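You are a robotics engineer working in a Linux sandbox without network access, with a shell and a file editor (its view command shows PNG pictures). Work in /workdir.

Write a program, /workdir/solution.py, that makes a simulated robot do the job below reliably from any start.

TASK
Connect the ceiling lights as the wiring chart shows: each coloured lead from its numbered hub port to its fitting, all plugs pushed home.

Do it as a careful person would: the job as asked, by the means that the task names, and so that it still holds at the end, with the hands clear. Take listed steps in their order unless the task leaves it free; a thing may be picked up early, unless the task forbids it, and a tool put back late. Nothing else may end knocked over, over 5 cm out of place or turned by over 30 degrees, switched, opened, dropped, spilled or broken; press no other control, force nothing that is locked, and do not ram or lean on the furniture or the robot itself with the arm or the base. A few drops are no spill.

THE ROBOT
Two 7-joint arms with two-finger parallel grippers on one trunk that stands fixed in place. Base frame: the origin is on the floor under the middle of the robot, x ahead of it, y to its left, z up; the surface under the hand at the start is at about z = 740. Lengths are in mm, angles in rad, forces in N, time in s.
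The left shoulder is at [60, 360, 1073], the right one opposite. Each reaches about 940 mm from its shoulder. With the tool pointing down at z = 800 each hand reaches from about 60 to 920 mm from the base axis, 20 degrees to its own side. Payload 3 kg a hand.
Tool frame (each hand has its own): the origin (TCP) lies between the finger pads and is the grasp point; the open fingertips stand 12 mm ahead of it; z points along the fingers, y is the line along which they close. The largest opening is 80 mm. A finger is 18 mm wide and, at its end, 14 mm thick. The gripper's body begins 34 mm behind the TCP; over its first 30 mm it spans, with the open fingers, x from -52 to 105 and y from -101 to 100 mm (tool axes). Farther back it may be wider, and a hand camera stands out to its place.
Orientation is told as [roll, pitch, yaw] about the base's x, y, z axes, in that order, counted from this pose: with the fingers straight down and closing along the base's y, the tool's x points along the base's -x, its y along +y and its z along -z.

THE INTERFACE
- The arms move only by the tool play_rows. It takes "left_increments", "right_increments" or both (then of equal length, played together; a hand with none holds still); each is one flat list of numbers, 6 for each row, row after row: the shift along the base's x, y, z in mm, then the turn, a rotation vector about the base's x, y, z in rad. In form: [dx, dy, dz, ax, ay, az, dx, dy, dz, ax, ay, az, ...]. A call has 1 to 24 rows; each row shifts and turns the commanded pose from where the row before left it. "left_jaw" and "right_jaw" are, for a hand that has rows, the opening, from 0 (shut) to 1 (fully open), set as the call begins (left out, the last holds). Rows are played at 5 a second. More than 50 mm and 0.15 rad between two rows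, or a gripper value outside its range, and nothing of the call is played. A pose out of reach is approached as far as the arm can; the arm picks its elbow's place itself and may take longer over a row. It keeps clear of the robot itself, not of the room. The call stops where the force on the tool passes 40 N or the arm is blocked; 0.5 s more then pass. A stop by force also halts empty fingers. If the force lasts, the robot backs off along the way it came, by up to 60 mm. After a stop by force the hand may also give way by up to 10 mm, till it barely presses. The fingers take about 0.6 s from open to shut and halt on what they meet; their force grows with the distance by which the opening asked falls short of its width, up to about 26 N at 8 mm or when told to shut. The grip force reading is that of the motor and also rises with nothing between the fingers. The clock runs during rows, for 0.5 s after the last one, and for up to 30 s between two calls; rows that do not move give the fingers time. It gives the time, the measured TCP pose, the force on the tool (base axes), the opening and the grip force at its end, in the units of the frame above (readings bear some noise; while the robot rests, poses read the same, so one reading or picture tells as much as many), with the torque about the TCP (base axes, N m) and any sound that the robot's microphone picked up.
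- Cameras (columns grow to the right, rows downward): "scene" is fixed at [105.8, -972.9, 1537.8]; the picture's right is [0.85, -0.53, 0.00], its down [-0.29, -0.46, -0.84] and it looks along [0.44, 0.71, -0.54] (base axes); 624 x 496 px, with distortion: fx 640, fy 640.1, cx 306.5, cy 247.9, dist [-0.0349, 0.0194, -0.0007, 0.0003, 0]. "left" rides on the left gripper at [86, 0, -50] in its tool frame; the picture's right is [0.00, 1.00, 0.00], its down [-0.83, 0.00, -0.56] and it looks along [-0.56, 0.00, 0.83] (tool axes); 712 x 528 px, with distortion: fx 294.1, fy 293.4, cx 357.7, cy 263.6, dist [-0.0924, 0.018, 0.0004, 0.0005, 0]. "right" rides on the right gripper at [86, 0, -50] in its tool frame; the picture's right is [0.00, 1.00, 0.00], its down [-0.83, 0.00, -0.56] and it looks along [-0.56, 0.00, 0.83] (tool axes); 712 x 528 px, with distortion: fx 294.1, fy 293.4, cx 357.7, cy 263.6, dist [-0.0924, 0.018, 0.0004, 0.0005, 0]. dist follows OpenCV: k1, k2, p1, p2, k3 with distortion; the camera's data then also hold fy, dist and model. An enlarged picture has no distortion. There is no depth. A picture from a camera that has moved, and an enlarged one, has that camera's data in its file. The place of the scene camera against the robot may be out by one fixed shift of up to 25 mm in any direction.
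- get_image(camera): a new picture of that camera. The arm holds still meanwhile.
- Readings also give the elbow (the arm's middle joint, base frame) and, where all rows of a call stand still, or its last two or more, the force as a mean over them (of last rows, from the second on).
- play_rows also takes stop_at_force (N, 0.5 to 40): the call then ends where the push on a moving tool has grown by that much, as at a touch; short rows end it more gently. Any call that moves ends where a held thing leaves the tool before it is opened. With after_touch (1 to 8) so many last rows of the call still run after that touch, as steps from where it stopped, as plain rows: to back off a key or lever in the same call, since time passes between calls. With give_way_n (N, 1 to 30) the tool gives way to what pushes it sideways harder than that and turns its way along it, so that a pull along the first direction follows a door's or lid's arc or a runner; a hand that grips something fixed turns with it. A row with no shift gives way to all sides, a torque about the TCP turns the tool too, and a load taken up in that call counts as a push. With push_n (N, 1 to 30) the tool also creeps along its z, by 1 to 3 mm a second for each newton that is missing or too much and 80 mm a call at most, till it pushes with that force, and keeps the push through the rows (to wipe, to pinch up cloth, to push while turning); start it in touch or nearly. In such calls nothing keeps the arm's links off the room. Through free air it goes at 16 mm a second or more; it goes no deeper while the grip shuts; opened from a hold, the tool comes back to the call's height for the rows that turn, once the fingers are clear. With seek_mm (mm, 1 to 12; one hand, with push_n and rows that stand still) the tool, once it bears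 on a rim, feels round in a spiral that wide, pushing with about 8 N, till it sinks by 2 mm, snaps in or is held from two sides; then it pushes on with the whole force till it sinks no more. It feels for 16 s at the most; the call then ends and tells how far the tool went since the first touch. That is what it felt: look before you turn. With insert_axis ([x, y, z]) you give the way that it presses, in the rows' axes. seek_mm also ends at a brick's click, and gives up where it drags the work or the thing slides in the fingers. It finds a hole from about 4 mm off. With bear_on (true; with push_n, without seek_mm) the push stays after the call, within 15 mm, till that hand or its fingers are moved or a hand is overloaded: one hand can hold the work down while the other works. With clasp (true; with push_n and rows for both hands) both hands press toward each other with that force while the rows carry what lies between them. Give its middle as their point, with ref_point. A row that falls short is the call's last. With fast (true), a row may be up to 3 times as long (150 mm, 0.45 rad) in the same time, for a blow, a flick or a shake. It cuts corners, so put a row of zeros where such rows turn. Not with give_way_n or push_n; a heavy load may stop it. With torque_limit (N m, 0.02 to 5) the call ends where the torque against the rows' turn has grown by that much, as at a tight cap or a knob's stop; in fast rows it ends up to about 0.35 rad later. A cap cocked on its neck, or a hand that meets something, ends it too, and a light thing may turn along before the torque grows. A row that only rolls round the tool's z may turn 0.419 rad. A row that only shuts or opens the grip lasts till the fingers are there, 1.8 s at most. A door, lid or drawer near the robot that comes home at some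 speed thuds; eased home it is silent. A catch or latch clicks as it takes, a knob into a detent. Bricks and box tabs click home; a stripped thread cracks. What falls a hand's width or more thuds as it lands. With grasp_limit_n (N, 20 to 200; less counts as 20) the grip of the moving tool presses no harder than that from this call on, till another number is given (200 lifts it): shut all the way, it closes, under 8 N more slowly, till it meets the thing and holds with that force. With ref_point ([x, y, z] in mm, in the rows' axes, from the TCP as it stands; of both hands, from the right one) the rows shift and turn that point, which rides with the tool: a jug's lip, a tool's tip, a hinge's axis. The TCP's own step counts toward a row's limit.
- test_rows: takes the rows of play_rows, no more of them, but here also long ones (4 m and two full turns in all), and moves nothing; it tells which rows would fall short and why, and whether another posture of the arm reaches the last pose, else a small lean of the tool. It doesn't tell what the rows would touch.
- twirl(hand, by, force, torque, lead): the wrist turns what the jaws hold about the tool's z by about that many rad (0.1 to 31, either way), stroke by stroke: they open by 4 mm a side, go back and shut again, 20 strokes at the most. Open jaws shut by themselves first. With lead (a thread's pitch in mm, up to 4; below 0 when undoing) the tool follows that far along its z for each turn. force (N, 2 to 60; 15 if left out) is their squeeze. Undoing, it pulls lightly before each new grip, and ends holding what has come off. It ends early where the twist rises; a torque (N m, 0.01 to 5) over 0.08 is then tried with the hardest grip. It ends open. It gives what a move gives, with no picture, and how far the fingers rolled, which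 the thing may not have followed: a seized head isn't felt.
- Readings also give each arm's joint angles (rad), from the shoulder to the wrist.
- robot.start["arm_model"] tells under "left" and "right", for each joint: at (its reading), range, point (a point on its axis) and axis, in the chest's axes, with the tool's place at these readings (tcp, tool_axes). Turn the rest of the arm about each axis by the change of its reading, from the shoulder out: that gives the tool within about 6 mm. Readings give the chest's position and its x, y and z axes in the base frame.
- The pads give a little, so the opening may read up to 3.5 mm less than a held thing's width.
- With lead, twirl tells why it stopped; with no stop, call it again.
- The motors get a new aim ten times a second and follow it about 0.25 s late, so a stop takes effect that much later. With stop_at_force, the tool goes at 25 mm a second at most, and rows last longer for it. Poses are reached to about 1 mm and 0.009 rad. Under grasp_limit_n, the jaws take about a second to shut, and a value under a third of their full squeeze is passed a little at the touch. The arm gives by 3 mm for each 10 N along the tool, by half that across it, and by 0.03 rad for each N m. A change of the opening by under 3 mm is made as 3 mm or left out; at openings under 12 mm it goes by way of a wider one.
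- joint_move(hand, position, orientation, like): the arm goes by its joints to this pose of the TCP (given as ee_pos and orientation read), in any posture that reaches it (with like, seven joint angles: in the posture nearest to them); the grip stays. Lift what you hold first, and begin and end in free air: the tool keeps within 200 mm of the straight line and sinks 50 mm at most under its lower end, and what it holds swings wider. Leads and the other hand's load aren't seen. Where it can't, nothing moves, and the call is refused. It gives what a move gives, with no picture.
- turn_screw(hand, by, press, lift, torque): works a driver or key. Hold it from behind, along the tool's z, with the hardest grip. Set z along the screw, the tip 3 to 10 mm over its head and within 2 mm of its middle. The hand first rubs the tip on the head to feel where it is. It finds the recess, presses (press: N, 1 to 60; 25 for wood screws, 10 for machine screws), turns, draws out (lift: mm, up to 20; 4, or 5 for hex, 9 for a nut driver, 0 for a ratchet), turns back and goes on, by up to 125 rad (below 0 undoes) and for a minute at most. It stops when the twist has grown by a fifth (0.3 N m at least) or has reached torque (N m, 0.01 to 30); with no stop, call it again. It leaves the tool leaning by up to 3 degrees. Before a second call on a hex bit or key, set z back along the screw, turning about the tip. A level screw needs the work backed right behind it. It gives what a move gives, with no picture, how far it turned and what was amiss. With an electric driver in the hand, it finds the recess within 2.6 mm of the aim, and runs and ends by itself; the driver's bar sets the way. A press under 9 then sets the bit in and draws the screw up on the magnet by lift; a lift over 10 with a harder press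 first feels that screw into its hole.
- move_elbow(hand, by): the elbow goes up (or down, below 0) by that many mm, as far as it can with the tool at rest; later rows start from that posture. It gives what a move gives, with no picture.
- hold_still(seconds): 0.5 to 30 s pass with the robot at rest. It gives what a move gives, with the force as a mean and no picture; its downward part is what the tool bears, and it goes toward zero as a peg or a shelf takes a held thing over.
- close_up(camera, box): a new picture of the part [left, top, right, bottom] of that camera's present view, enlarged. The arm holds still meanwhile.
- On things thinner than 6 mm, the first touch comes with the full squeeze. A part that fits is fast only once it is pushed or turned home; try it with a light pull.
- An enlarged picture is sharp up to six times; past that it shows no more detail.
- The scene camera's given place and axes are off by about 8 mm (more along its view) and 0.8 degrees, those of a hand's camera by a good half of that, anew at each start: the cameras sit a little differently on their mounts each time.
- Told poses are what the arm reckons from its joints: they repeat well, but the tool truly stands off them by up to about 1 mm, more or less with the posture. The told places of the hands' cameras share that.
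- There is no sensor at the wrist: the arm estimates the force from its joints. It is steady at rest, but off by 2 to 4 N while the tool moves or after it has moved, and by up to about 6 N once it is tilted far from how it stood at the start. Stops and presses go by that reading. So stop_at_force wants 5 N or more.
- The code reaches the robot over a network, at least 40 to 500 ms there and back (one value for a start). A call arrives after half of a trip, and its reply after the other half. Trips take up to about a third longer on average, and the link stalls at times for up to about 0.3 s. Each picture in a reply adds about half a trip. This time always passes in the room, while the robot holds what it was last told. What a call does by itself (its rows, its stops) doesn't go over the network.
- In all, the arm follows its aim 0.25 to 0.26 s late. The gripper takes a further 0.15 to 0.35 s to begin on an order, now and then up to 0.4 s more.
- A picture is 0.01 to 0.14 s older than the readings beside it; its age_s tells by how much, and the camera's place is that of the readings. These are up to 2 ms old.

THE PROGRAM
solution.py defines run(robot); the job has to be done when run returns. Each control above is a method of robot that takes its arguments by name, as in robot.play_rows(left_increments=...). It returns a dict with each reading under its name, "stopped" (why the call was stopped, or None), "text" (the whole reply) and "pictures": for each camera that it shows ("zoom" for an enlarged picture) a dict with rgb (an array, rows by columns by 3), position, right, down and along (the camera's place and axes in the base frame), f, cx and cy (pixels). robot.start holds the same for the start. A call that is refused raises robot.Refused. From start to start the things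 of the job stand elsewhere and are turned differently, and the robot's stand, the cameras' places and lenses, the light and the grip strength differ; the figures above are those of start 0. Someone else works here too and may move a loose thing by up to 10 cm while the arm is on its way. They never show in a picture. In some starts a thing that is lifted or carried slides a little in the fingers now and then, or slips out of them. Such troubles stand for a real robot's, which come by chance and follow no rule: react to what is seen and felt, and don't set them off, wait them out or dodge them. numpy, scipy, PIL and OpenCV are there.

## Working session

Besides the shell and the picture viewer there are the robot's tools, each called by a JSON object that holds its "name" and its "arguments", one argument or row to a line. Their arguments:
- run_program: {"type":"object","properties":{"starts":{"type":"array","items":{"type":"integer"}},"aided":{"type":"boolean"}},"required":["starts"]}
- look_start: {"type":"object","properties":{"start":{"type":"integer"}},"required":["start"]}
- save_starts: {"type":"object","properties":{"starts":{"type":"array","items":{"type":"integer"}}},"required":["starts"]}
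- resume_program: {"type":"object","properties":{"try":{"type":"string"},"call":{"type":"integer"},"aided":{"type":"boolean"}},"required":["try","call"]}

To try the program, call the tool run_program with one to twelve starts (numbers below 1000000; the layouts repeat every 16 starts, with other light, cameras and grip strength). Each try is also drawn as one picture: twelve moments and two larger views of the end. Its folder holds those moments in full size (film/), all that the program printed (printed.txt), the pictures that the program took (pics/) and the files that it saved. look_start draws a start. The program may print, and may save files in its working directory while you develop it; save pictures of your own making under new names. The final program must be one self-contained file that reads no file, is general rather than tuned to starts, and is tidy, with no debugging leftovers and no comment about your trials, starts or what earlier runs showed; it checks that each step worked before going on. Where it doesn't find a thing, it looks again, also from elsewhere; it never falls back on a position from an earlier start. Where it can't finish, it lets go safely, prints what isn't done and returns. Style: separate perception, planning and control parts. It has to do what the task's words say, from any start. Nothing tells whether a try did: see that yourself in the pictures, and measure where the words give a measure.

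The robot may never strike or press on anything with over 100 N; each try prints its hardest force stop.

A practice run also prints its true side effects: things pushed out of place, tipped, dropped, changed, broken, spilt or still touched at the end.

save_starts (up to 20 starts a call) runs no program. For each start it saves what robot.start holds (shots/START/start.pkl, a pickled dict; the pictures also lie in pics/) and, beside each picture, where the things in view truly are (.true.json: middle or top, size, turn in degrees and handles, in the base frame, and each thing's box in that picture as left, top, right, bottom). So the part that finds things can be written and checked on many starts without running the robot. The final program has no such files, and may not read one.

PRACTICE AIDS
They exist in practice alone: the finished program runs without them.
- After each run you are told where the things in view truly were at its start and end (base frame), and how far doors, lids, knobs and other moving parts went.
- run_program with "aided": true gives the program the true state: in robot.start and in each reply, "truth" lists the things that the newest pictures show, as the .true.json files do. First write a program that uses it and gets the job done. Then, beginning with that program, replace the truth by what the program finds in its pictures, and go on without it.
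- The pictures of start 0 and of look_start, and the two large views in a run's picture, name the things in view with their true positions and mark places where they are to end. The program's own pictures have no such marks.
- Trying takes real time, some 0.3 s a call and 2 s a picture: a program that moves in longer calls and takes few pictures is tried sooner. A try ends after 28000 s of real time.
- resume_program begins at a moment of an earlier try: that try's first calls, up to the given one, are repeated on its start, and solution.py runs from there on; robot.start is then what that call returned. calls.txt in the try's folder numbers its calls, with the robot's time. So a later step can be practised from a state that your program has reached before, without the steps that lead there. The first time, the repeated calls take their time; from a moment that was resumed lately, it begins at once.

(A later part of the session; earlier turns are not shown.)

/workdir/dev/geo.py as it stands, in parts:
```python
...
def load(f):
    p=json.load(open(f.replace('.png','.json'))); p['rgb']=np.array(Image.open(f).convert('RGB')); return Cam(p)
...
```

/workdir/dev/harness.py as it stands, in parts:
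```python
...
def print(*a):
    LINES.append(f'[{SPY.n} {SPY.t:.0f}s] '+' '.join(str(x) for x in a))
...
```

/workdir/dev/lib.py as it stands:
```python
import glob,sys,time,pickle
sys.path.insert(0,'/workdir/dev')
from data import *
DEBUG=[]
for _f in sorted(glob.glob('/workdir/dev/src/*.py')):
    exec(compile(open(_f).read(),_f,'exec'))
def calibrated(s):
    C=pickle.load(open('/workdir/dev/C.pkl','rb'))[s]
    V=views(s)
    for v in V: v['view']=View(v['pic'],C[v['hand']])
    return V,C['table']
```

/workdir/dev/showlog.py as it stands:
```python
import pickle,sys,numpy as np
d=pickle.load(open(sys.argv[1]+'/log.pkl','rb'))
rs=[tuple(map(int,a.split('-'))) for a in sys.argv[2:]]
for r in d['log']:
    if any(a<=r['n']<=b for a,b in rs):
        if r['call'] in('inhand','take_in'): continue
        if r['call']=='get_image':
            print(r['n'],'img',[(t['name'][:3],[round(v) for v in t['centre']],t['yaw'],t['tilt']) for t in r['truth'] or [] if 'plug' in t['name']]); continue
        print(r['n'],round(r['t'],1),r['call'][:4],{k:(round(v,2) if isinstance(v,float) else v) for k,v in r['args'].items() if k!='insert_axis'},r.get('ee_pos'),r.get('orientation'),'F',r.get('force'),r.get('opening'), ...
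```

```bash
cd /workdir; grep -v inhand runs/012_start17/lines.txt; for s in 16 18 20; do echo $s; grep -B2 -A2 ': ' runs/012_start$s/lines.txt; done; grep -h gap runs/012_start{16,18,19,20,21}/lines.txt | cut -d']' -f2 | tr '\n' ';'
```

```text
[35 56s] gather black
[47 78s] gather black
[59 100s] carry black to [652. -26. 750.]
[75 141s] gather white
[86 157s] gather white
[96 171s] gather white
[107 186s] carry white to [652. 194. 750.]
[124 228s] carry black to [ 652. -191.  750.]
[139 261s] gather red
[150 277s] gather red
[161 291s] gather red
[172 309s]    !! red [ 704. -351.  750.] ([1.4, -0.7, -2.5], 0, 97)
[172 309s] carry red to [652.  84. 750.]
[189 350s] gather blue
[200 366s] gather blue
[211 382s] carry blue to [652. -81. 750.]
[227 419s]    !! red [648.  70. 750.] ([-0.0, 0.6, -6.5], -1, 107)
[227 419s] free red
[238 435s]    !! red [649.  37. 750.] ([0.3, 0.1, -6.5], 0, 107)
[238 435s] insert red port 2
[244 443s] The red lead to port 2: the fingers hold 18 mm, not 1 plug(s)
[250 451s]    !! red [653.  27. 750.] ([1.0, 0.0, -8.5], 0, 98)
[250 451s]    !! red [653.  77. 750.] ([0.7, -0.2, -5.5], 1, 92)
[250 451s] insert red port 2
[255 460s] The red lead to port 2: the fingers met something on the way down
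[258 465s]    !! red [651.  28. 750.] ([-0.1, -0.4, -7.5], 1, 96)
[258 465s]    !! red [654.  77. 750.] ([0.8, 0.0, -4.5], 0, 90)
[258 465s] insert red port 2
[263 473s] The red lead to port 2: the fingers met something on the way down
[266 478s]    !! red [651.  29. 750.] ([-0.4, 0.6, -7.5], 0, 96)
[266 478s]    !! red [652.  78. 750.] ([-1.2, 0.6, -4.5], 0, 90)
[266 478s] insert red port 2
[271 486s] The red lead to port 2: the fingers met something on the way down
[274 492s]    !! red [651.  28. 750.] ([0.5, 1.5, -7.5], -1, 96)
[274 492s]    !! red [653.  78. 750.] ([-0.4, 0.9, -4.5], -1, 91)
[274 492s] insert red port 2
[279 500s] The red lead to port 2: the fingers met something on the way down
[282 505s]    !! red [650.  29. 750.] ([0.5, 0.5, -6.5], 0, 95)
[282 505s]    !! red [653.  77. 750.] ([-0.2, -0.1, -4.5], -1, 90)
[282 505s] insert red port 2
[287 513s] The red lead to port 2: the fingers met something on the way down
[290 518s]    !! red [650.  28. 750.] ([0.5, -0.8, -7.5], 0, 96)
[290 518s]    !! red [651.  78. 750.] ([-0.8, 0.7, -5.5], 1, 92)
[290 518s] insert red port 2
[295 526s] The red lead to port 2: the fingers met something on the way down
[298 531s]    !! red [650.  29. 750.] ([1.2, 0.1, -7.5], 0, 96)
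[298 531s]    !! red [653.  77. 750.] ([-0.5, 0.4, -4.5], 0, 91)
[298 531s] free red
[309 550s]    !! red [651.  29. 750.] ([0.6, -0.2, -4.5], 0, 91)
[309 550s]    !! red [625.  94. 750.] ([-0.3, -0.5, -4.5], 0, 90)
[309 550s] insert red exit sign
[315 559s] The red lead to exit sign: the fingers hold 18 mm, not 1 plug(s)
[321 567s]    !! red [649.  28. 750.] ([-0.6, -0.0, -4.5], -1, 90)
[321 567s]    !! red [626.  89. 750.] ([0.2, 0.4, -4.5], 0, 90)
[321 567s] insert red exit sign
[327 576s] The red lead to exit sign: the fingers hold 18 mm, not 1 plug(s)
[333 584s]    !! red [650.  28. 750.] ([0.8, 0.2, -4.5], 0, 90)
[333 584s]    !! red [631.  84. 750.] ([-0.3, 0.4, -4.5], -1, 90)
[333 584s] free red
[344 598s]    !! red [648.  28. 750.] ([-0.9, -0.4, -4.5], 1, 90)
[344 598s]    !! red [625.  93. 750.] ([-0.9, -0.6, -4.5], 0, 90)
[344 598s] insert red exit sign
[349 607s] The red lead to exit sign: the fingers met something on the way down
[352 612s]    !! red [649.  28. 750.] ([-0.4, -0.4, -4.5], 0, 90)
[352 612s]    !! red [626.  94. 750.] ([0.2, -0.9, -4.5], 0, 90)
[352 612s] insert red exit sign
[357 620s] The red lead to exit sign: the fingers met something on the way down
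[360 623s]    !! red [648.  27. 750.] ([-0.5, -1.0, -4.5], 1, 90)
[360 623s]    !! red [628.  95. 750.] ([0.9, 0.6, -4.5], 0, 90)
[360 623s] insert red exit sign
[365 630s] The red lead to exit sign: the fingers met something on the way down
[368 634s]    !! red [650.  28. 750.] ([0.6, 0.0, -4.5], -1, 90)
[368 634s]    !! red [626.  93. 750.] ([-1.3, -0.9, -4.5], 0, 90)
[368 634s] insert red exit sign
[373 642s] The red lead to exit sign: the fingers met something on the way down
[376 646s]    !! red [648.  28. 750.] ([-0.7, 0.1, -4.5], -2, 90)
[376 646s]    !! red [627.  94. 750.] ([-0.2, -0.2, -4.5], -1, 90)
[376 646s] free blue
[388 668s]    !! red [649.  28. 750.] ([-0.0, -0.2, -4.5], -1, 90)
[388 668s]    !! red [627.  96. 750.] ([-0.4, 1.5, -4.5], -1, 90)
[388 668s] free blue
[399 684s]    !! red [648.  28. 750.] ([-0.6, 0.3, -4.5], 0, 90)
[399 684s]    !! red [629.  95. 750.] ([1.9, 1.3, -4.5], 0, 90)
[399 684s] insert blue port 3
[412 704s]    gap 11.1 2 -0.8 snap
[417 711s]    !! red [648.  27. 750.] ([-1.0, -1.2, -4.5], -1, 90)
[417 711s]    !! red [627.  95. 750.] ([-0.4, 0.7, -4.5], 0, 90)
[417 711s] free blue
[428 726s]    !! red [649.  27. 750.] ([-0.2, -1.5, -4.5], 0, 90)
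[428 726s]    !! red [626.  93. 750.] ([-0.5, -1.5, -4.5], 0, 90)
[428 726s] insert blue presence sensor
[441 750s]    gap 10.7 2 -1.1 snap
[447 761s]    !! red [649.  29. 750.] ([0.2, 1.0, -4.5], -1, 90)
[447 761s]    !! red [627.  95. 750.] ([-0.3, 0.6, -4.5], -2, 90)
[447 761s] free white
[458 776s]    !! red [648.  27. 750.] ([-0.5, -1.0, -4.5], -1, 90)
[458 776s]    !! red [627.  94. 750.] ([-0.4, -0.4, -4.5], 0, 90)
[458 776s] insert white port 1
[471 797s]    gap 9.4 2 0.6 snap
[476 804s]    !! red [647.  29. 750.] ([-1.6, 1.4, -4.5], -1, 90)
[476 804s]    !! red [628.  95. 750.] ([1.2, 1.1, -4.5], 0, 90)
[476 804s] free white
[487 818s]    !! red [649.  28. 750.] ([0.2, 0.0, -4.5], 0, 90)
[487 818s]    !! red [628.  95. 750.] ([0.7, 1.2, -4.5], 0, 90)
[487 818s] free white
[498 834s]    !! red [649.  27. 750.] ([-0.4, -0.7, -4.5], 1, 90)
[498 834s]    !! red [628.  95. 750.] ([0.6, 0.9, -4.5], 0, 90)
[498 834s] free white
[509 848s]    !! red [649.  28. 750.] ([0.3, 0.2, -4.5], -1, 90)
[509 848s]    !! red [627.  93. 750.] ([0.4, -1.2, -4.5], 0, 90)
[509 848s] free white
[520 864s]    !! red [650.  28. 750.] ([0.7, 0.4, -4.5], 1, 90)
[520 864s]    !! red [627.  93. 750.] ([0.1, -0.9, -4.5], 0, 90)
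[520 864s] free white
[531 878s]    !! red [649.  28. 750.] ([0.2, -0.4, -4.5], 0, 90)
[531 878s]    !! red [627.  93. 750.] ([0.1, -1.0, -4.5], 0, 90)
[531 878s] free white
[542 893s]    !! red [649.  27. 750.] ([0.1, -0.6, -4.5], -1, 90)
[542 893s]    !! red [628.  94. 750.] ([0.5, 0.1, -4.5], 1, 90)
[542 893s] free white
[553 907s]    !! red [650.  27. 750.] ([0.7, -0.5, -4.5], -1, 90)
[553 907s]    !! red [627.  93. 750.] ([-0.1, -1.2, -4.5], 0, 90)
[553 907s] free white
[565 927s] free black
[575 943s] insert black port 4
[588 966s]    gap 10.6 2 -2.5 snap
[593 972s] free black
[604 989s] insert black black downlight
[617 1010s]    gap 11.5 2 -1.8 snap
[628 1033s] BAD ['white white downlight', 'red port 2', 'red exit sign']
16
[325 623s]    inhand [-1.  -0.2 -2.9] -0.0 0.85 prior err ([0.1, 0.7, -0.3], 0, 108)
[325 623s]    gap 11.3 2 9.4  1 9.2 
[327 627s] The white lead to white downlight: the plug did not go home
[333 636s] insert white white downlight
[342 648s]    inhand [-0.5 -1.2 -1.2] 1.5 0.9 prior err ([0.1, 0.9, 0.0], 0, 90)
18
[227 388s]    gap 8.1 1 -0.1 snap
[233 398s] free blue
[238 407s] The blue lead to port 3: the plug was not under the fingertips
[241 412s] free blue
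[252 426s] insert blue port 3
20
[377 641s]    inhand [ 2.3 -0.8  2.8] 7.1 0.82 prior err ([1.2, 1.8, 3.9], 0, 101)
[377 641s]    gap 11.3 2 6.9  1 6.0 
[379 644s] The black lead to black downlight: the plug did not go home
[385 652s] insert black black downlight
[394 663s]    inhand [-0.4 -0.7  1.1] -0.6 0.69 prior err ([0.5, 2.0, -0.0], 1, 90)
    gap 7.0 1 -0.9 snap;    gap 5.0 1 -0.4 snap;    gap 6.9 1 -1.4 snap;    gap 10.0 2 -0.9 snap;    gap 10.7 2 -0.4 snap;    gap 11.3 2 9.4  1 9.2 ;    gap 8.4 1 -1.2 snap;    gap 11.1 2 -0.9 snap;    gap 12.1 2 0.5 snap;    gap 11.6 2 0.4 snap;    gap 8.1 1 -0.1 snap;    gap 11.5 2 0.4 snap;    gap 7.1 1 1.5 snap;    gap 8.1 1 -0.4 snap;    gap 11.5 2 0.3 snap;    gap 11.3 2 -0.1 snap;    gap 12.3 2 1.0 snap;    gap 11.4 2 0.0 snap;    gap 13.1 2 -0.5 snap;    gap 11.1 2 0.1 snap;    gap 13.0 2 1.2 snap;    gap 14.5 2 0.9 snap;    gap 7.4 1 -0.5 snap;    gap 10.9 2 -0.4 snap;    gap 8.1 1 0.2 snap;    gap 7.9 1 -1.7 snap;    gap 11.0 2 0.0 snap;    gap 8.2 1 -0.6 snap;    gap 9.0 2 -2.0 snap;    gap 12.4 2 -0.8 snap;    gap 9.1 2 -0.4 snap;    gap 10.5 2 -0.2 snap;    gap 11.3 2 6.9  1 6.0 ;    gap 4.2 1 -1.6 snap;    gap 4.4 1 -1.0 snap;    gap 8.2 1 -3.7 snap;    gap 10.7 2 -0.6 snap;    gap 11.7 2 -1.0 snap;    gap 11.4 2 0.0 snap;    gap 10.3 2 -1.2 snap;    gap 11.4 2 -0.3 snap;    gap 9.7 2 -2.7 snap;
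```

{"name": "run_program", "arguments": {
  "starts": [22,23,24,25,26,27,28,29,30,31],
  "aided": true
}}

```text
start 22: the program ran to its end; ended at 925 s after 478 calls; force stops 0; side effects: none; picture: runs/013_start22/film.png
truly, at the start (base frame, mm): white lead middle [648.0, -290.0, 744.0]; white plug middle [675.0, -139.0, 749.0], turned 1.0 degrees; white plug middle [617.0, -139.0, 749.0], turned 1.0 degrees; red lead middle [795.0, -510.0, 744.0]; red plug middle [653.0, -453.0, 749.0], turned 79.0 degrees; red plug middle [641.0, -510.0, 749.0], turned 79.0 degrees; blue lead middle [754.0, 327.0, 744.0]; blue plug middle [621.0, 364.0, 749.0], turned 67.0 degrees; blue plug middle [598.0, 311.0, 749.0], turned 67.0 degrees; black lead middle [596.0, 133.0, 744.0]; black plug middle [639.0, -15.0, 749.0], turned -153.0 degrees; black plug middle [691.0, 11.0, 749.0], turned -153.0 degrees; wiring chart middle [971.0, -79.0, 873.0], turned -86.0 degrees
truly, at the end (base frame, mm): white lead middle [612.0, 71.0, 753.0]; white plug middle [761.0, 28.0, 770.0], turned -90.0 degrees; white plug middle [761.0, 132.0, 770.0], turned -90.0 degrees; red lead middle [626.0, 113.0, 757.0]; red plug middle [761.0, -24.0, 770.0], turned -90.0 degrees; red plug middle [761.0, 247.0, 770.0], turned -90.0 degrees; blue lead middle [646.0, -215.0, 782.0]; blue plug middle [761.0, -347.0, 770.0], turned -91.0 degrees; blue plug middle [761.0, -76.0, 770.0], turned -90.0 degrees; black lead middle [612.0, -176.0, 754.0]; black plug middle [761.0, -232.0, 770.0], turned -90.0 degrees; black plug middle [761.0, -128.0, 770.0], turned -90.0 degrees; wiring chart middle [971.0, -79.0, 873.0], turned -86.0 degrees
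cpu 17 seated 8 troubles 5 ALL HOME

start 23: the program ran to its end; ended at 671 s after 427 calls; force stops 0; side effects: none; picture: runs/013_start23/film.png
truly, at the start (base frame, mm): white lead middle [618.0, -297.0, 744.0]; white plug middle [667.0, -151.0, 749.0], turned -8.0 degrees; white plug middle [610.0, -143.0, 749.0], turned -8.0 degrees; red lead middle [780.0, -379.0, 744.0]; red plug middle [716.0, -250.0, 749.0], turned 85.0 degrees; red plug middle [711.0, -308.0, 749.0], turned 85.0 degrees; blue lead middle [783.0, 407.0, 744.0]; blue plug middle [644.0, 471.0, 749.0], turned 75.0 degrees; blue plug middle [629.0, 415.0, 749.0], turned 75.0 degrees; black lead middle [712.0, 164.0, 744.0]; black plug middle [639.0, 29.0, 749.0], turned 162.0 degrees; black plug middle [694.0, 11.0, 749.0], turned 162.0 degrees
truly, at the end (base frame, mm): white lead middle [611.0, 130.0, 756.0]; white plug middle [761.0, 78.0, 771.0], turned -90.0 degrees; white plug middle [761.0, 182.0, 770.0], turned -90.0 degrees; red lead middle [620.0, 90.0, 751.0]; red plug middle [760.0, 26.0, 769.0], turned -89.0 degrees; red plug middle [709.0, 68.0, 749.0], turned -57.0 degrees; blue lead middle [627.0, -162.0, 757.0]; blue plug middle [761.0, -297.0, 770.0], turned -90.0 degrees; blue plug middle [761.0, -26.0, 770.0], turned -90.0 degrees; black lead middle [612.0, -122.0, 753.0]; black plug middle [761.0, -182.0, 770.0], turned -90.0 degrees; black plug middle [761.0, -78.0, 770.0], turned -90.0 degrees; wiring chart middle [1077.0, -105.0, 873.0], turned -86.0 degrees
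cpu 16 seated 7 troubles 6 BAD ['red exit sign']

start 24: the program ran to its end; ended at 630 s after 404 calls; force stops 0; side effects: none; picture: runs/013_start24/film.png
truly, at the start (base frame, mm): white lead middle [649.0, -277.0, 744.0]; white plug middle [730.0, -146.0, 749.0], turned -21.0 degrees; white plug middle [676.0, -125.0, 749.0], turned -21.0 degrees; red lead middle [816.0, -422.0, 744.0]; red plug middle [664.0, -401.0, 749.0], turned 93.0 degrees; red plug middle [667.0, -459.0, 749.0], turned 93.0 degrees; blue lead middle [825.0, 431.0, 744.0]; blue plug middle [673.0, 418.0, 749.0], turned 106.0 degrees; blue plug middle [688.0, 362.0, 749.0], turned 106.0 degrees; black lead middle [589.0, 256.0, 744.0]; black plug middle [660.0, 119.0, 749.0], turned -142.0 degrees; black plug middle [706.0, 155.0, 749.0], turned -142.0 degrees
truly, at the end (base frame, mm): white lead middle [612.0, 121.0, 754.0]; white plug middle [761.0, 78.0, 770.0], turned -90.0 degrees; white plug middle [761.0, 182.0, 770.0], turned -90.0 degrees; red lead middle [626.0, 163.0, 757.0]; red plug middle [761.0, 26.0, 770.0], turned -90.0 degrees; red plug middle [761.0, 297.0, 770.0], turned -90.0 degrees; blue lead middle [627.0, -162.0, 758.0]; blue plug middle [761.0, -297.0, 770.0], turned -90.0 degrees; blue plug middle [761.0, -26.0, 770.0], turned -90.0 degrees; black lead middle [612.0, -122.0, 754.0]; black plug middle [761.0, -182.0, 770.0], turned -90.0 degrees; black plug middle [761.0, -78.0, 770.0], turned -90.0 degrees; wiring chart middle [1081.0, -77.0, 873.0], turned -85.0 degrees
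cpu 16 seated 8 troubles 0 ALL HOME

start 25: the program ran to its end; ended at 760 s after 486 calls; force stops 0; side effects: none; picture: runs/013_start25/film.png
truly, at the start (base frame, mm): white lead middle [660.0, -302.0, 744.0]; white plug middle [668.0, -144.0, 749.0], turned 21.0 degrees; white plug middle [614.0, -165.0, 749.0], turned 21.0 degrees; red lead middle [846.0, -401.0, 744.0]; red plug middle [726.0, -308.0, 749.0], turned 77.0 degrees; red plug middle [716.0, -365.0, 749.0], turned 79.0 degrees; blue lead middle [795.0, 373.0, 744.0]; blue plug middle [674.0, 417.0, 749.0], turned 55.0 degrees; blue plug middle [640.0, 370.0, 749.0], turned 55.0 degrees; black lead middle [621.0, 253.0, 744.0]; black plug middle [669.0, 107.0, 749.0], turned -151.0 degrees; black plug middle [720.0, 135.0, 749.0], turned -151.0 degrees
truly, at the end (base frame, mm): white lead middle [608.0, 169.0, 750.0]; white plug middle [761.0, 78.0, 770.0], turned -91.0 degrees; white plug middle [733.0, 276.0, 749.0], turned -52.0 degrees; red lead middle [636.0, 175.0, 755.0]; red plug middle [761.0, 26.0, 770.0], turned -90.0 degrees; red plug middle [761.0, 297.0, 770.0], turned -90.0 degrees; blue lead middle [632.0, -177.0, 757.0]; blue plug middle [761.0, -297.0, 770.0], turned -90.0 degrees; blue plug middle [761.0, -26.0, 770.0], turned -89.0 degrees; black lead middle [612.0, -122.0, 753.0]; black plug middle [761.0, -182.0, 770.0], turned -90.0 degrees; black plug middle [761.0, -78.0, 770.0], turned -90.0 degrees; wiring chart middle [1042.0, 93.0, 873.0], turned -107.0 degrees
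cpu 18 seated 7 troubles 3 BAD ['white white downlight']

start 26: the program ran to its end; ended at 920 s after 536 calls; force stops 0; side effects: none; picture: runs/013_start26/film.png
truly, at the start (base frame, mm): white lead middle [667.0, -258.0, 744.0]; white plug middle [727.0, -114.0, 749.0], turned -7.0 degrees; white plug middle [670.0, -107.0, 749.0], turned -7.0 degrees; red lead middle [798.0, -471.0, 744.0]; red plug middle [675.0, -380.0, 749.0], turned 64.0 degrees; red plug middle [650.0, -432.0, 749.0], turned 64.0 degrees; blue lead middle [799.0, 382.0, 745.0]; blue plug middle [711.0, 316.0, 749.0], turned 97.0 degrees; blue plug middle [718.0, 258.0, 749.0], turned 97.0 degrees; black lead middle [663.0, 251.0, 744.0]; black plug middle [611.0, 134.0, 749.0], turned 141.0 degrees; black plug middle [656.0, 97.0, 749.0], turned 141.0 degrees
truly, at the end (base frame, mm): white lead middle [612.0, 132.0, 753.0]; white plug middle [761.0, 78.0, 770.0], turned -90.0 degrees; white plug middle [761.0, 182.0, 770.0], turned -90.0 degrees; red lead middle [626.0, 163.0, 758.0]; red plug middle [761.0, 26.0, 770.0], turned -90.0 degrees; red plug middle [761.0, 297.0, 770.0], turned -90.0 degrees; blue lead middle [647.0, -188.0, 756.0]; blue plug middle [761.0, -297.0, 770.0], turned -90.0 degrees; blue plug middle [761.0, -26.0, 770.0], turned -90.0 degrees; black lead middle [613.0, -203.0, 748.0]; black plug middle [761.0, -182.0, 770.0], turned -90.0 degrees; black plug middle [721.0, -127.0, 749.0], turned -105.0 degrees; wiring chart middle [1030.0, -38.0, 873.0], turned -83.0 degrees
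cpu 20 seated 7 troubles 1 BAD ['black port 4']

start 27: the program ran to its end; ended at 693 s after 422 calls; force stops 0; side effects: none; picture: runs/013_start27/film.png
truly, at the start (base frame, mm): white lead middle [708.0, -300.0, 744.0]; white plug middle [664.0, -152.0, 749.0], turned 27.0 degrees; white plug middle [613.0, -179.0, 749.0], turned 27.0 degrees; red lead middle [744.0, -567.0, 744.0]; red plug middle [626.0, -468.0, 749.0], turned 61.0 degrees; red plug middle [597.0, -518.0, 749.0], turned 61.0 degrees; blue lead middle [837.0, 400.0, 744.0]; blue plug middle [684.0, 401.0, 749.0], turned 100.0 degrees; blue plug middle [694.0, 344.0, 749.0], turned 100.0 degrees; black lead middle [687.0, 241.0, 744.0]; black plug middle [685.0, 107.0, 749.0], turned 169.0 degrees; black plug middle [742.0, 96.0, 749.0], turned 169.0 degrees
truly, at the end (base frame, mm): white lead middle [612.0, 72.0, 754.0]; white plug middle [761.0, 28.0, 770.0], turned -90.0 degrees; white plug middle [761.0, 132.0, 770.0], turned -90.0 degrees; red lead middle [626.0, 113.0, 758.0]; red plug middle [761.0, -24.0, 770.0], turned -91.0 degrees; red plug middle [761.0, 247.0, 770.0], turned -90.0 degrees; blue lead middle [627.0, -212.0, 758.0]; blue plug middle [761.0, -347.0, 770.0], turned -90.0 degrees; blue plug middle [761.0, -76.0, 770.0], turned -90.0 degrees; black lead middle [618.0, -209.0, 754.0]; black plug middle [761.0, -232.0, 770.0], turned -90.0 degrees; black plug middle [761.0, -128.0, 770.0], turned -90.0 degrees; wiring chart middle [971.0, 24.0, 873.0], turned -90.0 degrees
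cpu 16 seated 8 troubles 1 ALL HOME

start 28: the program ran to its end; ended at 692 s after 394 calls; force stops 0; side effects: none; picture: runs/013_start28/film.png
truly, at the start (base frame, mm): white lead middle [608.0, -251.0, 744.0]; white plug middle [707.0, -133.0, 749.0], turned -29.0 degrees; white plug middle [656.0, -104.0, 749.0], turned -29.0 degrees; red lead middle [797.0, -463.0, 744.0]; red plug middle [643.0, -465.0, 749.0], turned 102.0 degrees; red plug middle [655.0, -522.0, 749.0], turned 102.0 degrees; blue lead middle [743.0, 339.0, 744.0]; blue plug middle [596.0, 373.0, 749.0], turned 83.0 degrees; blue plug middle [590.0, 315.0, 749.0], turned 83.0 degrees; black lead middle [627.0, 185.0, 744.0]; black plug middle [691.0, 45.0, 749.0], turned -145.0 degrees; black plug middle [738.0, 78.0, 749.0], turned -145.0 degrees
truly, at the end (base frame, mm): white lead middle [612.0, 71.0, 754.0]; white plug middle [761.0, 28.0, 770.0], turned -90.0 degrees; white plug middle [761.0, 132.0, 770.0], turned -90.0 degrees; red lead middle [626.0, 113.0, 757.0]; red plug middle [761.0, -24.0, 770.0], turned -90.0 degrees; red plug middle [761.0, 247.0, 770.0], turned -90.0 degrees; blue lead middle [627.0, -215.0, 758.0]; blue plug middle [761.0, -347.0, 770.0], turned -91.0 degrees; blue plug middle [761.0, -76.0, 770.0], turned -90.0 degrees; black lead middle [612.0, -172.0, 754.0]; black plug middle [761.0, -232.0, 770.0], turned -90.0 degrees; black plug middle [761.0, -128.0, 770.0], turned -90.0 degrees; wiring chart middle [1089.0, -64.0, 873.0], turned -86.0 degrees
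cpu 15 seated 8 troubles 0 ALL HOME

start 29: the program ran to its end; ended at 667 s after 414 calls; force stops 0; side effects: none; picture: runs/013_start29/film.png
truly, at the start (base frame, mm): white lead middle [695.0, -292.0, 744.0]; white plug middle [647.0, -145.0, 749.0], turned 29.0 degrees; white plug middle [596.0, -173.0, 749.0], turned 29.0 degrees; red lead middle [801.0, -554.0, 744.0]; red plug middle [656.0, -504.0, 749.0], turned 82.0 degrees; red plug middle [648.0, -561.0, 749.0], turned 82.0 degrees; blue lead middle [803.0, 355.0, 744.0]; blue plug middle [649.0, 347.0, 749.0], turned 104.0 degrees; blue plug middle [663.0, 290.0, 749.0], turned 104.0 degrees; black lead middle [652.0, 184.0, 744.0]; black plug middle [648.0, 36.0, 749.0], turned -170.0 degrees; black plug middle [705.0, 46.0, 749.0], turned -170.0 degrees
truly, at the end (base frame, mm): white lead middle [612.0, 22.0, 754.0]; white plug middle [761.0, -22.0, 770.0], turned -90.0 degrees; white plug middle [761.0, 82.0, 771.0], turned -90.0 degrees; red lead middle [625.0, 62.0, 757.0]; red plug middle [761.0, -74.0, 770.0], turned -91.0 degrees; red plug middle [761.0, 196.0, 770.0], turned -88.0 degrees; blue lead middle [626.0, -261.0, 758.0]; blue plug middle [761.0, -397.0, 770.0], turned -91.0 degrees; blue plug middle [761.0, -126.0, 770.0], turned -90.0 degrees; black lead middle [616.0, -222.0, 753.0]; black plug middle [761.0, -282.0, 770.0], turned -90.0 degrees; black plug middle [761.0, -178.0, 770.0], turned -90.0 degrees
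cpu 16 seated 8 troubles 0 ALL HOME

start 30: the program ran to its end; ended at 621 s after 392 calls; force stops 0; side effects: none; picture: runs/013_start30/film.png
truly, at the start (base frame, mm): white lead middle [592.0, -211.0, 744.0]; white plug middle [696.0, -97.0, 749.0], turned -31.0 degrees; white plug middle [646.0, -66.0, 749.0], turned -31.0 degrees; red lead middle [788.0, -397.0, 744.0]; red plug middle [635.0, -371.0, 749.0], turned 94.0 degrees; red plug middle [639.0, -428.0, 749.0], turned 94.0 degrees; blue lead middle [732.0, 457.0, 744.0]; blue plug middle [585.0, 412.0, 749.0], turned 118.0 degrees; blue plug middle [613.0, 360.0, 749.0], turned 118.0 degrees; black lead middle [662.0, 174.0, 744.0]; black plug middle [648.0, 21.0, 749.0], turned -174.0 degrees; black plug middle [706.0, 26.0, 749.0], turned -174.0 degrees
truly, at the end (base frame, mm): white lead middle [612.0, 121.0, 754.0]; white plug middle [761.0, 78.0, 770.0], turned -90.0 degrees; white plug middle [761.0, 182.0, 770.0], turned -89.0 degrees; red lead middle [626.0, 165.0, 758.0]; red plug middle [761.0, 26.0, 770.0], turned -90.0 degrees; red plug middle [761.0, 297.0, 770.0], turned -90.0 degrees; blue lead middle [626.0, -163.0, 758.0]; blue plug middle [761.0, -297.0, 770.0], turned -90.0 degrees; blue plug middle [761.0, -26.0, 770.0], turned -89.0 degrees; black lead middle [612.0, -122.0, 754.0]; black plug middle [761.0, -182.0, 770.0], turned -90.0 degrees; black plug middle [761.0, -78.0, 770.0], turned -89.0 degrees; wiring chart middle [1016.0, -70.0, 873.0], turned -88.0 degrees
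cpu 15 seated 8 troubles 0 ALL HOME

start 31: the program ran to its end; ended at 136 s after 95 calls; force stops 0; side effects: none; picture: runs/013_start31/film.png
truly, at the start (base frame, mm): white lead middle [749.0, -217.0, 744.0]; white plug middle [744.0, -60.0, 749.0], turned 37.0 degrees; white plug middle [698.0, -96.0, 749.0], turned 38.0 degrees; red lead middle [844.0, -371.0, 744.0]; red plug middle [691.0, -407.0, 749.0], turned 128.0 degrees; red plug middle [727.0, -453.0, 749.0], turned 128.0 degrees; blue lead middle [812.0, 375.0, 744.0]; blue plug middle [684.0, 428.0, 749.0], turned 60.0 degrees; blue plug middle [655.0, 378.0, 749.0], turned 60.0 degrees; black lead middle [640.0, 262.0, 744.0]; black plug middle [592.0, 117.0, 749.0], turned 175.0 degrees; black plug middle [650.0, 112.0, 749.0], turned 175.0 degrees
truly, at the end (base frame, mm): white lead middle [749.0, -217.0, 744.0]; white plug middle [744.0, -60.0, 749.0], turned 37.0 degrees; white plug middle [698.0, -96.0, 749.0], turned 38.0 degrees; red lead middle [844.0, -371.0, 744.0]; red plug middle [691.0, -407.0, 749.0], turned 128.0 degrees; red plug middle [727.0, -453.0, 749.0], turned 128.0 degrees; blue lead middle [812.0, 375.0, 744.0]; blue plug middle [684.0, 428.0, 749.0], turned 60.0 degrees; blue plug middle [655.0, 378.0, 749.0], turned 60.0 degrees; black lead middle [640.0, 262.0, 744.0]; black plug middle [650.0, 112.0, 749.0], turned 175.0 degrees
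cpu 17 seated None troubles 4 CRASH
```

```bash
cd /workdir; for s in 22 23 25 26 27 31; do echo "== $s"; grep -v 'inhand' runs/013_start$s/lines.txt | cut -c1-190 | sed 's/ [0-9]*s\]/]/' | tr '\n' ' '; echo; done; echo; grep -h inhand runs/01[23]_start*/lines.txt | python3 -c "
import sys,re,ast
for l in sys.stdin:
    e=ast.literal_eval(l.split('prior err')[1].strip())
    if e and (max(map(abs,e[0]))>3.5 or abs(e[1])>3 or abs(e[2]-90)>4): print(l.strip())"
```

```text
== 22
[35] gather white [40] Laying the leads out: the plug was not under the fingertips [43] gather white [54] carry white to [ 651. -132.  750.] [68] gather black [79] carry black to [ 651. -242.  750.] [94] carry white to [652. 143. 750.] [111] gather blue [124] gather red [135] carry red to [652.  33. 750.] [152] carry blue to [ 651. -132.  750.] [168] free red [179] insert red port 2 [193]    gap 5.0 1 -2.5 snap [199] free red [211] free red [222] insert red exit sign [229] The red lead to exit sign: the left arm was stopped in row 8 (left hand): the held thing left the tool; the commanded pose is now the measured one [232] insert red exit sign [245]    gap 7.5 1 -0.7 snap [251] free blue [263] insert blue port 3 [276]    gap 4.3 1 -1.6 snap [282] insert blue presence sensor [296]    gap 10.8 2 4.2  1 3.0  [298] The blue lead to presence sensor: the plug did not go home [304]    !! blue [ 724. -312.  749.] ([0.5, 1.2, -1.5], 0, 80) [304] free blue [315]    !! blue [ 682. -343.  749.] ([1.0, 0.0, -1.5], 0, 80) [315] insert blue presence sensor [329]    gap 8.6 1 3.8  2 2.5  [331] The blue lead to presence sensor: the plug did not go home [337]    !! blue [ 728. -313.  749.] ([-1.2, 1.0, -1.5], 0, 81) [337] free blue [348] insert blue presence sensor [361]    gap 9.3 2 -2.3 snap [366] free white [377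] insert white port 1 [390]    gap 9.0 1 -0.0 snap [396] insert white white downlight [409]    gap 12.6 2 -0.6 snap [415] insert black port 4 [428]    gap 10.7 2 -1.9 snap [433] insert black black downlight [447]    gap 16.3 2 11.4  1 11.4  [449] The black lead to black downlight: the plug did not go home [455] insert black black downlight [468]    gap 6.2 1 -1.4 snap [478] ALL HOME 
== 23
[35] gather black [46] carry black to [652.  26. 751.] [60] gather white [71] carry white to [652. 191. 751.] [87] carry black to [ 651. -194.  751.] [102] gather red [113] gather red [124] carry red to [652.  81. 751.] [141] gather blue [151] carry blue to [652. -84. 751.] [167] free red [178] insert red port 2 [191]    gap 9.6 2 -1.5 snap [196] insert red exit sign [201] The red lead to exit sign: the fingers met something on the way down [204] insert red exit sign [209] The red lead to exit sign: the fingers met something on the way down [212] insert red exit sign [217] The red lead to exit sign: the fingers met something on the way down [220] free red [231] insert red exit sign [236] The red lead to exit sign: the fingers met something on the way down [239] insert red exit sign [244] The red lead to exit sign: the fingers met something on the way down [247] insert red exit sign [252] The red lead to exit sign: the fingers met something on the way down [255] free red [266] free blue [277] insert blue port 3 [291]    gap 4.1 1 -1.7 snap [297] free blue [307] insert blue presence sensor [320]    gap 5.6 1 -0.2 snap [326] free black [336] insert black port 4 [350]    gap 7.6 1 -2.2 snap [356] insert black black downlight [369]    gap 4.3 1 -2.1 snap [376] free white [386] insert white port 1 [399]    gap 11.5 2 -1.7 snap [404] insert white white downlight [417]    gap 10.5 2 -1.6 snap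 [427] BAD ['red exit sign'] 
== 25
[36] gather black [47] gather black [58] carry black to [651.  82. 750.] [73] gather white [85] carry white to [651. 192. 750.] [101] carry black to [ 652. -193.  750.] [120] gather red [131] gather red [142] gather red [153] carry red to [651.  82. 750.] [170] gather blue [181] carry blue to [652. -83. 750.] [197] free red [208] insert red port 2 [223]    gap 11.4 2 -1.8 snap [228] insert red exit sign [241]    gap 8.4 1 -1.2 snap [247] free blue [258] insert blue port 3 [266] The blue lead to port 3: the right arm was stopped in row 3 (right hand): the held thing left the tool; the commanded pose is now the measured one [269] insert blue port 3 [282]    gap 11.2 2 -0.4 snap [287] insert blue presence sensor [294] The blue lead to presence sensor: the right arm was stopped in row 5 (right hand): the held thing left the tool; the commanded pose is now the measured one [297] insert blue presence sensor [310]    gap 6.6 1 -1.0 snap [317] free white [327] insert white port 1 [340]    gap 9.9 2 -3.3 snap [345] free white [356] free white [367] free white [378] free white [389] free white [394] The white lead to white downlight: the plug was not under the fingertips [397] free white [408] free white [419] free white [431] free black [442] insert black port 4 [455]    gap 6.9 1 -1.7 snap [461] insert black black downlight [474]    gap 6.0 1 -0.2 snap [486] BAD ['white white downlight'] 
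== 26
[35] gather black [47] carry black to [652.  82. 750.] [63] gather white [74] gather white [79] Laying the leads out: the plug was not under the fingertips [82] gather white [93] carry white to [652. 192. 750.] [109] carry black to [ 652. -193.  750.] [125] gather blue [136] gather blue [146] gather blue [157] gather blue [167] gather blue [178] gather blue [189] gather blue [200] carry blue to [652. -83. 750.] [217] gather red [228] carry red to [652.  82. 750.] [244] free blue [256] insert blue port 3 [270]    gap 4.9 1 -0.6 snap [276] free blue [287] insert blue presence sensor [300]    gap 8.5 1 -0.0 snap [306] free red [317] insert red port 2 [330]    gap 3.8 1 -1.6 snap [336] free red [347] free red [358] insert red exit sign [371]    gap 12.1 2 -0.9 snap [376] free white [387] insert white port 1 [400]    gap 3.6 1 -1.6 snap [406] insert white white downlight [419]    gap 6.4 1 -1.6 snap [426] free black [437] free black [448] free black [459] free black [470] free black [481] free black [491] free black [501] free black [511] insert black black downlight [524]    gap 4.6 1 -0.8 snap [536] BAD ['black port 4'] 
== 27
[35] gather white [46] carry white to [ 652. -133.  750.] [62] gather black [73] gather black [84] carry black to [ 652. -243.  750.] [101] carry white to [652. 142. 750.] [118] gather blue [129] carry blue to [ 652. -133.  750.] [146] gather red [157] carry red to [652.  32. 750.] [173] free red [185] insert red port 2 [199]    gap 10.5 2 -1.0 snap [204] free red [216] free red [227] insert red exit sign [234] The red lead to exit sign: the left arm was stopped in row 5 (left hand): the held thing left the tool; the commanded pose is now the measured one [237] insert red exit sign [250]    gap 5.1 1 -0.8 snap [256] free blue [268] insert blue port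 3 [281]    gap 4.8 1 -1.3 snap [287] free blue [298] insert blue presence sensor [311]    gap 7.9 1 -1.3 snap [317] free white [329] insert white port 1 [342]    gap 4.9 1 -3.2 snap [348] insert white white downlight [361]    gap 10.0 2 -1.5 snap [367] free black [378] insert black port 4 [392]    gap 6.3 1 -1.4 snap [398] insert black black downlight [412]    gap 8.2 1 -0.3 snap [422] ALL HOME 
== 31
[30] Survey: not all sockets can be seen [61] Survey: not all sockets can be seen [92] Survey: not all sockets can be seen [95] Traceback (most recent call last):   File "solution.py", line 1293, in run     try: _run(SPY); v=verdict(SPY.job)                       ~~~~~~~^^^^^^^^^   File "solution.py", line 1276, in verdict     job.look_at(np.array([690,job.bench.row.origin[1]+y,0]))                               ^^^^^^^^^^^^^ AttributeError: 'NoneType' object has no attribute 'row'  [95] CRASH 

[320 599s]    inhand [-1.8 -0.2 -3.2] 1.8 0.77 prior err ([0.7, 0.3, -0.1], -1, 111)
[325 623s]    inhand [-1.  -0.2 -2.9] -0.0 0.85 prior err ([0.1, 0.7, -0.3], 0, 108)
[372 618s]    inhand [-5.3  0.5  2.2] -9.4 0.65 prior err ([-0.2, 2.2, 2.4], 1, 108)
[377 641s]    inhand [ 2.3 -0.8  2.8] 7.1 0.82 prior err ([1.2, 1.8, 3.9], 0, 101)
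[291 564s]    inhand [-1.   0.5  0.9] -6.7 0.99 prior err ([-0.6, 0.0, -0.2], 0, 98)
[296 578s]    inhand [-0.6  0.8  1.4] -6.7 0.99 prior err ([-0.1, 0.1, -0.4], 0, 95)
[324 625s]    inhand [-0.5  0.2  1.8] 8.8 0.96 prior err ([0.7, 1.3, -1.3], 1, 80)
[340 552s]    inhand [-2.7 -0.5 -4.1] 0.6 1.01 prior err ([1.8, 0.0, 4.0], 0, 88)
[367 656s]    inhand [0.1 0.7 0. ] -3.5 0.79 prior err ([-0.8, -0.9, -0.1], 0, 95)
```

```bash
cd /workdir/dev; python shots.py ../runs/012_start17 139-250 470-512
```

```text
(no output)
```

View /workdir/v/m.png

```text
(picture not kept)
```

```bash
cd /workdir; python dev/showlog.py runs/012_start17 170-187 | cut -c1-330; python - <<'E'
import pickle
d=pickle.load(open('runs/012_start17/log.pkl','rb'))
print([r for r in d['log'] if r['n']==250 and r['call']=='get_image'][0]['truth'])
E
```

```text
170 306.4 play {} [713.9, -343.5, 880.8] [0.0, -0.297, 0.0] F [-0.7, 0.8, 1.2] 0.0 18.2   
171 308.9 play {'right_jaw': 1.0} [693.2, -347.7, 895.1] [-0.004, 0.099, 0.002] F [-0.2, 1.8, 2.0] 80.2 0.1   
172 img [('whi', [656, 175, 749], -85.0, 90), ('whi', [649, 207, 749], -92.0, 90), ('red', [703, -350, 752], 121.0, 97), ('red', [711, -380, 749], 108.0, 90), ('blu', [716, 363, 749], 89.0, 90), ('blu', [715, 305, 749], 89.0, 90), ('bla', [656, -206, 749], -89.0, 90), ('bla', [652, -178, 749], -91.0, 90)]
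173 308.9 test {} None None F None None None   
174 311.6 play {'right_jaw': 1.0} [714.3, -362.4, 835.1] [0.002, 0.001, 0.422] F [-1.6, 2.0, 1.5] 80.2 0.0   
175 img [('whi', [656, 175, 749], -85.0, 90), ('whi', [649, 207, 749], -92.0, 90), ('red', [703, -350, 752], 121.0, 97), ('red', [711, -380, 749], 108.0, 90), ('blu', [716, 363, 749], 89.0, 90), ('blu', [715, 305, 749], 89.0, 90), ('bla', [656, -206, 749], -89.0, 90), ('bla', [652, -178, 749], -91.0, 90)]
176 313.4 play {'right_jaw': 1.0} [713.1, -362.4, 796.1] [0.002, 0.001, 0.422] F [-0.4, 1.5, 2.1] 80.2 0.1   
177 316.2 play {'stop_at_force': 9} [713.0, -362.4, 759.6] [-0.002, 0.0, 0.415] F [-0.1, 0.4, 2.3] 80.2 0.2   
178 321.9 play {'right_jaw': 0.0} [713.2, -362.6, 759.8] [-0.002, -0.002, 0.415] F [-0.2, 0.3, 4.8] 55.1 24.5   
179 324.3 play {} [712.0, -362.5, 959.4] [-0.002, 0.0, 0.415] F [-0.6, 1.1, -0.4] 55.1 25.2   
180 329.2 play {} [664.5, -43.7, 958.9] [0.003, 0.0, 2.363] F [-1.2, 0.3, 1.0] 55.1 25.0   
181 332.4 play {} [645.4, 82.5, 959.7] [0.002, -0.005, -3.142] F [-1.5, 1.8, -0.8] 55.1 24.7   
182 334.9 play {} [645.3, 83.3, 788.0] [0.0, 0.005, 3.14] F [-1.8, 3.0, 1.7] 55.1 25.5   
183 337.3 play {'stop_at_force': 7} [645.7, 83.6, 759.6] [-0.004, -0.005, -3.135] F [-1.3, 1.3, 4.9] 55.1 25.1   
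184 339.3 play {'right_jaw': 0.84} [645.6, 83.5, 757.8] [-0.004, -0.005, -3.135] F [-0.8, 1.7, 1.1] 67.3 0.0   
185 340.7 play {} [645.2, 83.8, 880.2] [0.007, -0.002, -3.135] F [-2.0, 0.7, 0.2] 67.3 0.1   
186 345.5 play {'right_jaw': 1.0} [489.2, -400.4, 1016.8] [0.0, -0.009, 0.623] F [-0.8, 1.4, 1.5] 80.2 0.1   
187 347.6 play {'right_jaw': 1.0} [449.9, -521.5, 1050.1] [0.0, -0.009, -0.005] F [0.4, 3.6, 1.7] 80.2 0.1   
[{'name': 'white lead', 'centre': [531.0, 256.0, 741.0], 'corners': [[475.0, 342.0, 732.0], [453.0, 315.0, 731.0], [613.0, 172.0, 749.0], [620.0, 172.0, 749.0]], 'top_z': 749.0}, {'name': 'white plug', 'centre': [656.0, 175.0, 749.0], 'size': [28.0, 18.0, 53.0], 'yaw': -85.0, 'tilt': 90, 'foot_top_z': [740.0, 758.0]}, {'name': 'white plug', 'centre': [649.0, 207.0, 749.0], 'size': [28.0, 18.0, 53.0], 'yaw': -92.0, 'tilt': 90, 'foot_top_z': [740.0, 758.0]}, {'name': 'red lead', 'centre': [522.0, 30.0, 735.0], 'corners': [[616.0, 80.0, 754.0], [453.0, 59.0, 721.0], [460.0, -14.0, 701.0], [571.0, -15.0, 756.0]], 'top_z': 757.0}, {'name': 'red plug', 'centre': [652.0, 27.0, 758.0], 'size': [28.0, 18.0, 53.0], 'yaw': -15.0, 'tilt': 98, 'foot_top_z': [740.0, 775.0]}, {'name': 'red plug', 'centre': [652.0, 77.0, 755.0], 'size': [28.0, 18.0, 53.0], 'yaw': -5.0, 'tilt': 92, 'foot_top_z': [740.0, 770.0]}, {'name': 'blue lead', 'centre': [530.0, -140.0, 744.0], 'corners': [[618.0, -67.0, 749.0], [441.0, -176.0, 738.0], [472.0, -205.0, 741.0], [617.0, -98.0, 751.0]], 'top_z': 751.0}, {'name': 'blue plug', 'centre': [654.0, -96.0, 750.0], 'size': [28.0, 18.0, 53.0], 'yaw': -87.0, 'tilt': 88, 'foot_top_z': [739.0, 760.0]}, {'name': 'blue plug', 'centre': [654.0, -67.0, 749.0], 'size': [28.0, 18.0, 53.0], 'yaw': -91.0, 'tilt': 90, 'foot_top_z': [740.0, 758.0]}, {'name':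 'black lead', 'centre': [504.0, -195.0, 735.0], 'corners': [[616.0, -177.0, 749.0], [413.0, -173.0, 715.0], [407.0, -213.0, 714.0], [619.0, -207.0, 749.0]], 'top_z': 749.0}, {'name': 'black plug', 'centre': [656.0, -206.0, 749.0], 'size': [28.0, 18.0, 53.0], 'yaw': -89.0, 'tilt': 90, 'foot_top_z': [740.0, 758.0]}, {'name': 'black plug', 'centre': [652.0, -178.0, 749.0], 'size': [28.0, 18.0, 53.0], 'yaw': -91.0, 'tilt': 89, 'foot_top_z': [740.0, 758.0]}, {'name': 'wiring chart', 'centre': [1008.0, -119.0, 873.0], 'size': [420.0, 193.0, 265.0], 'yaw': -78.0, 'tilt': 0, 'foot_top_z': [740.0, 1005.0]}]
```

```bash
cd /workdir/dev; python shots.py ../runs/013_start23 124-127 167-266; cp ../v/m.png ../v/a.png;  python shots.py ../runs/013_start25 208-211 228-247 317-400; cp ../v/m.png ../v/b.png; python shots.py ../runs/013_start26 125-203 276-300 426-460; cp ../v/m.png ../v/c.png
```

```text
(no output)
```

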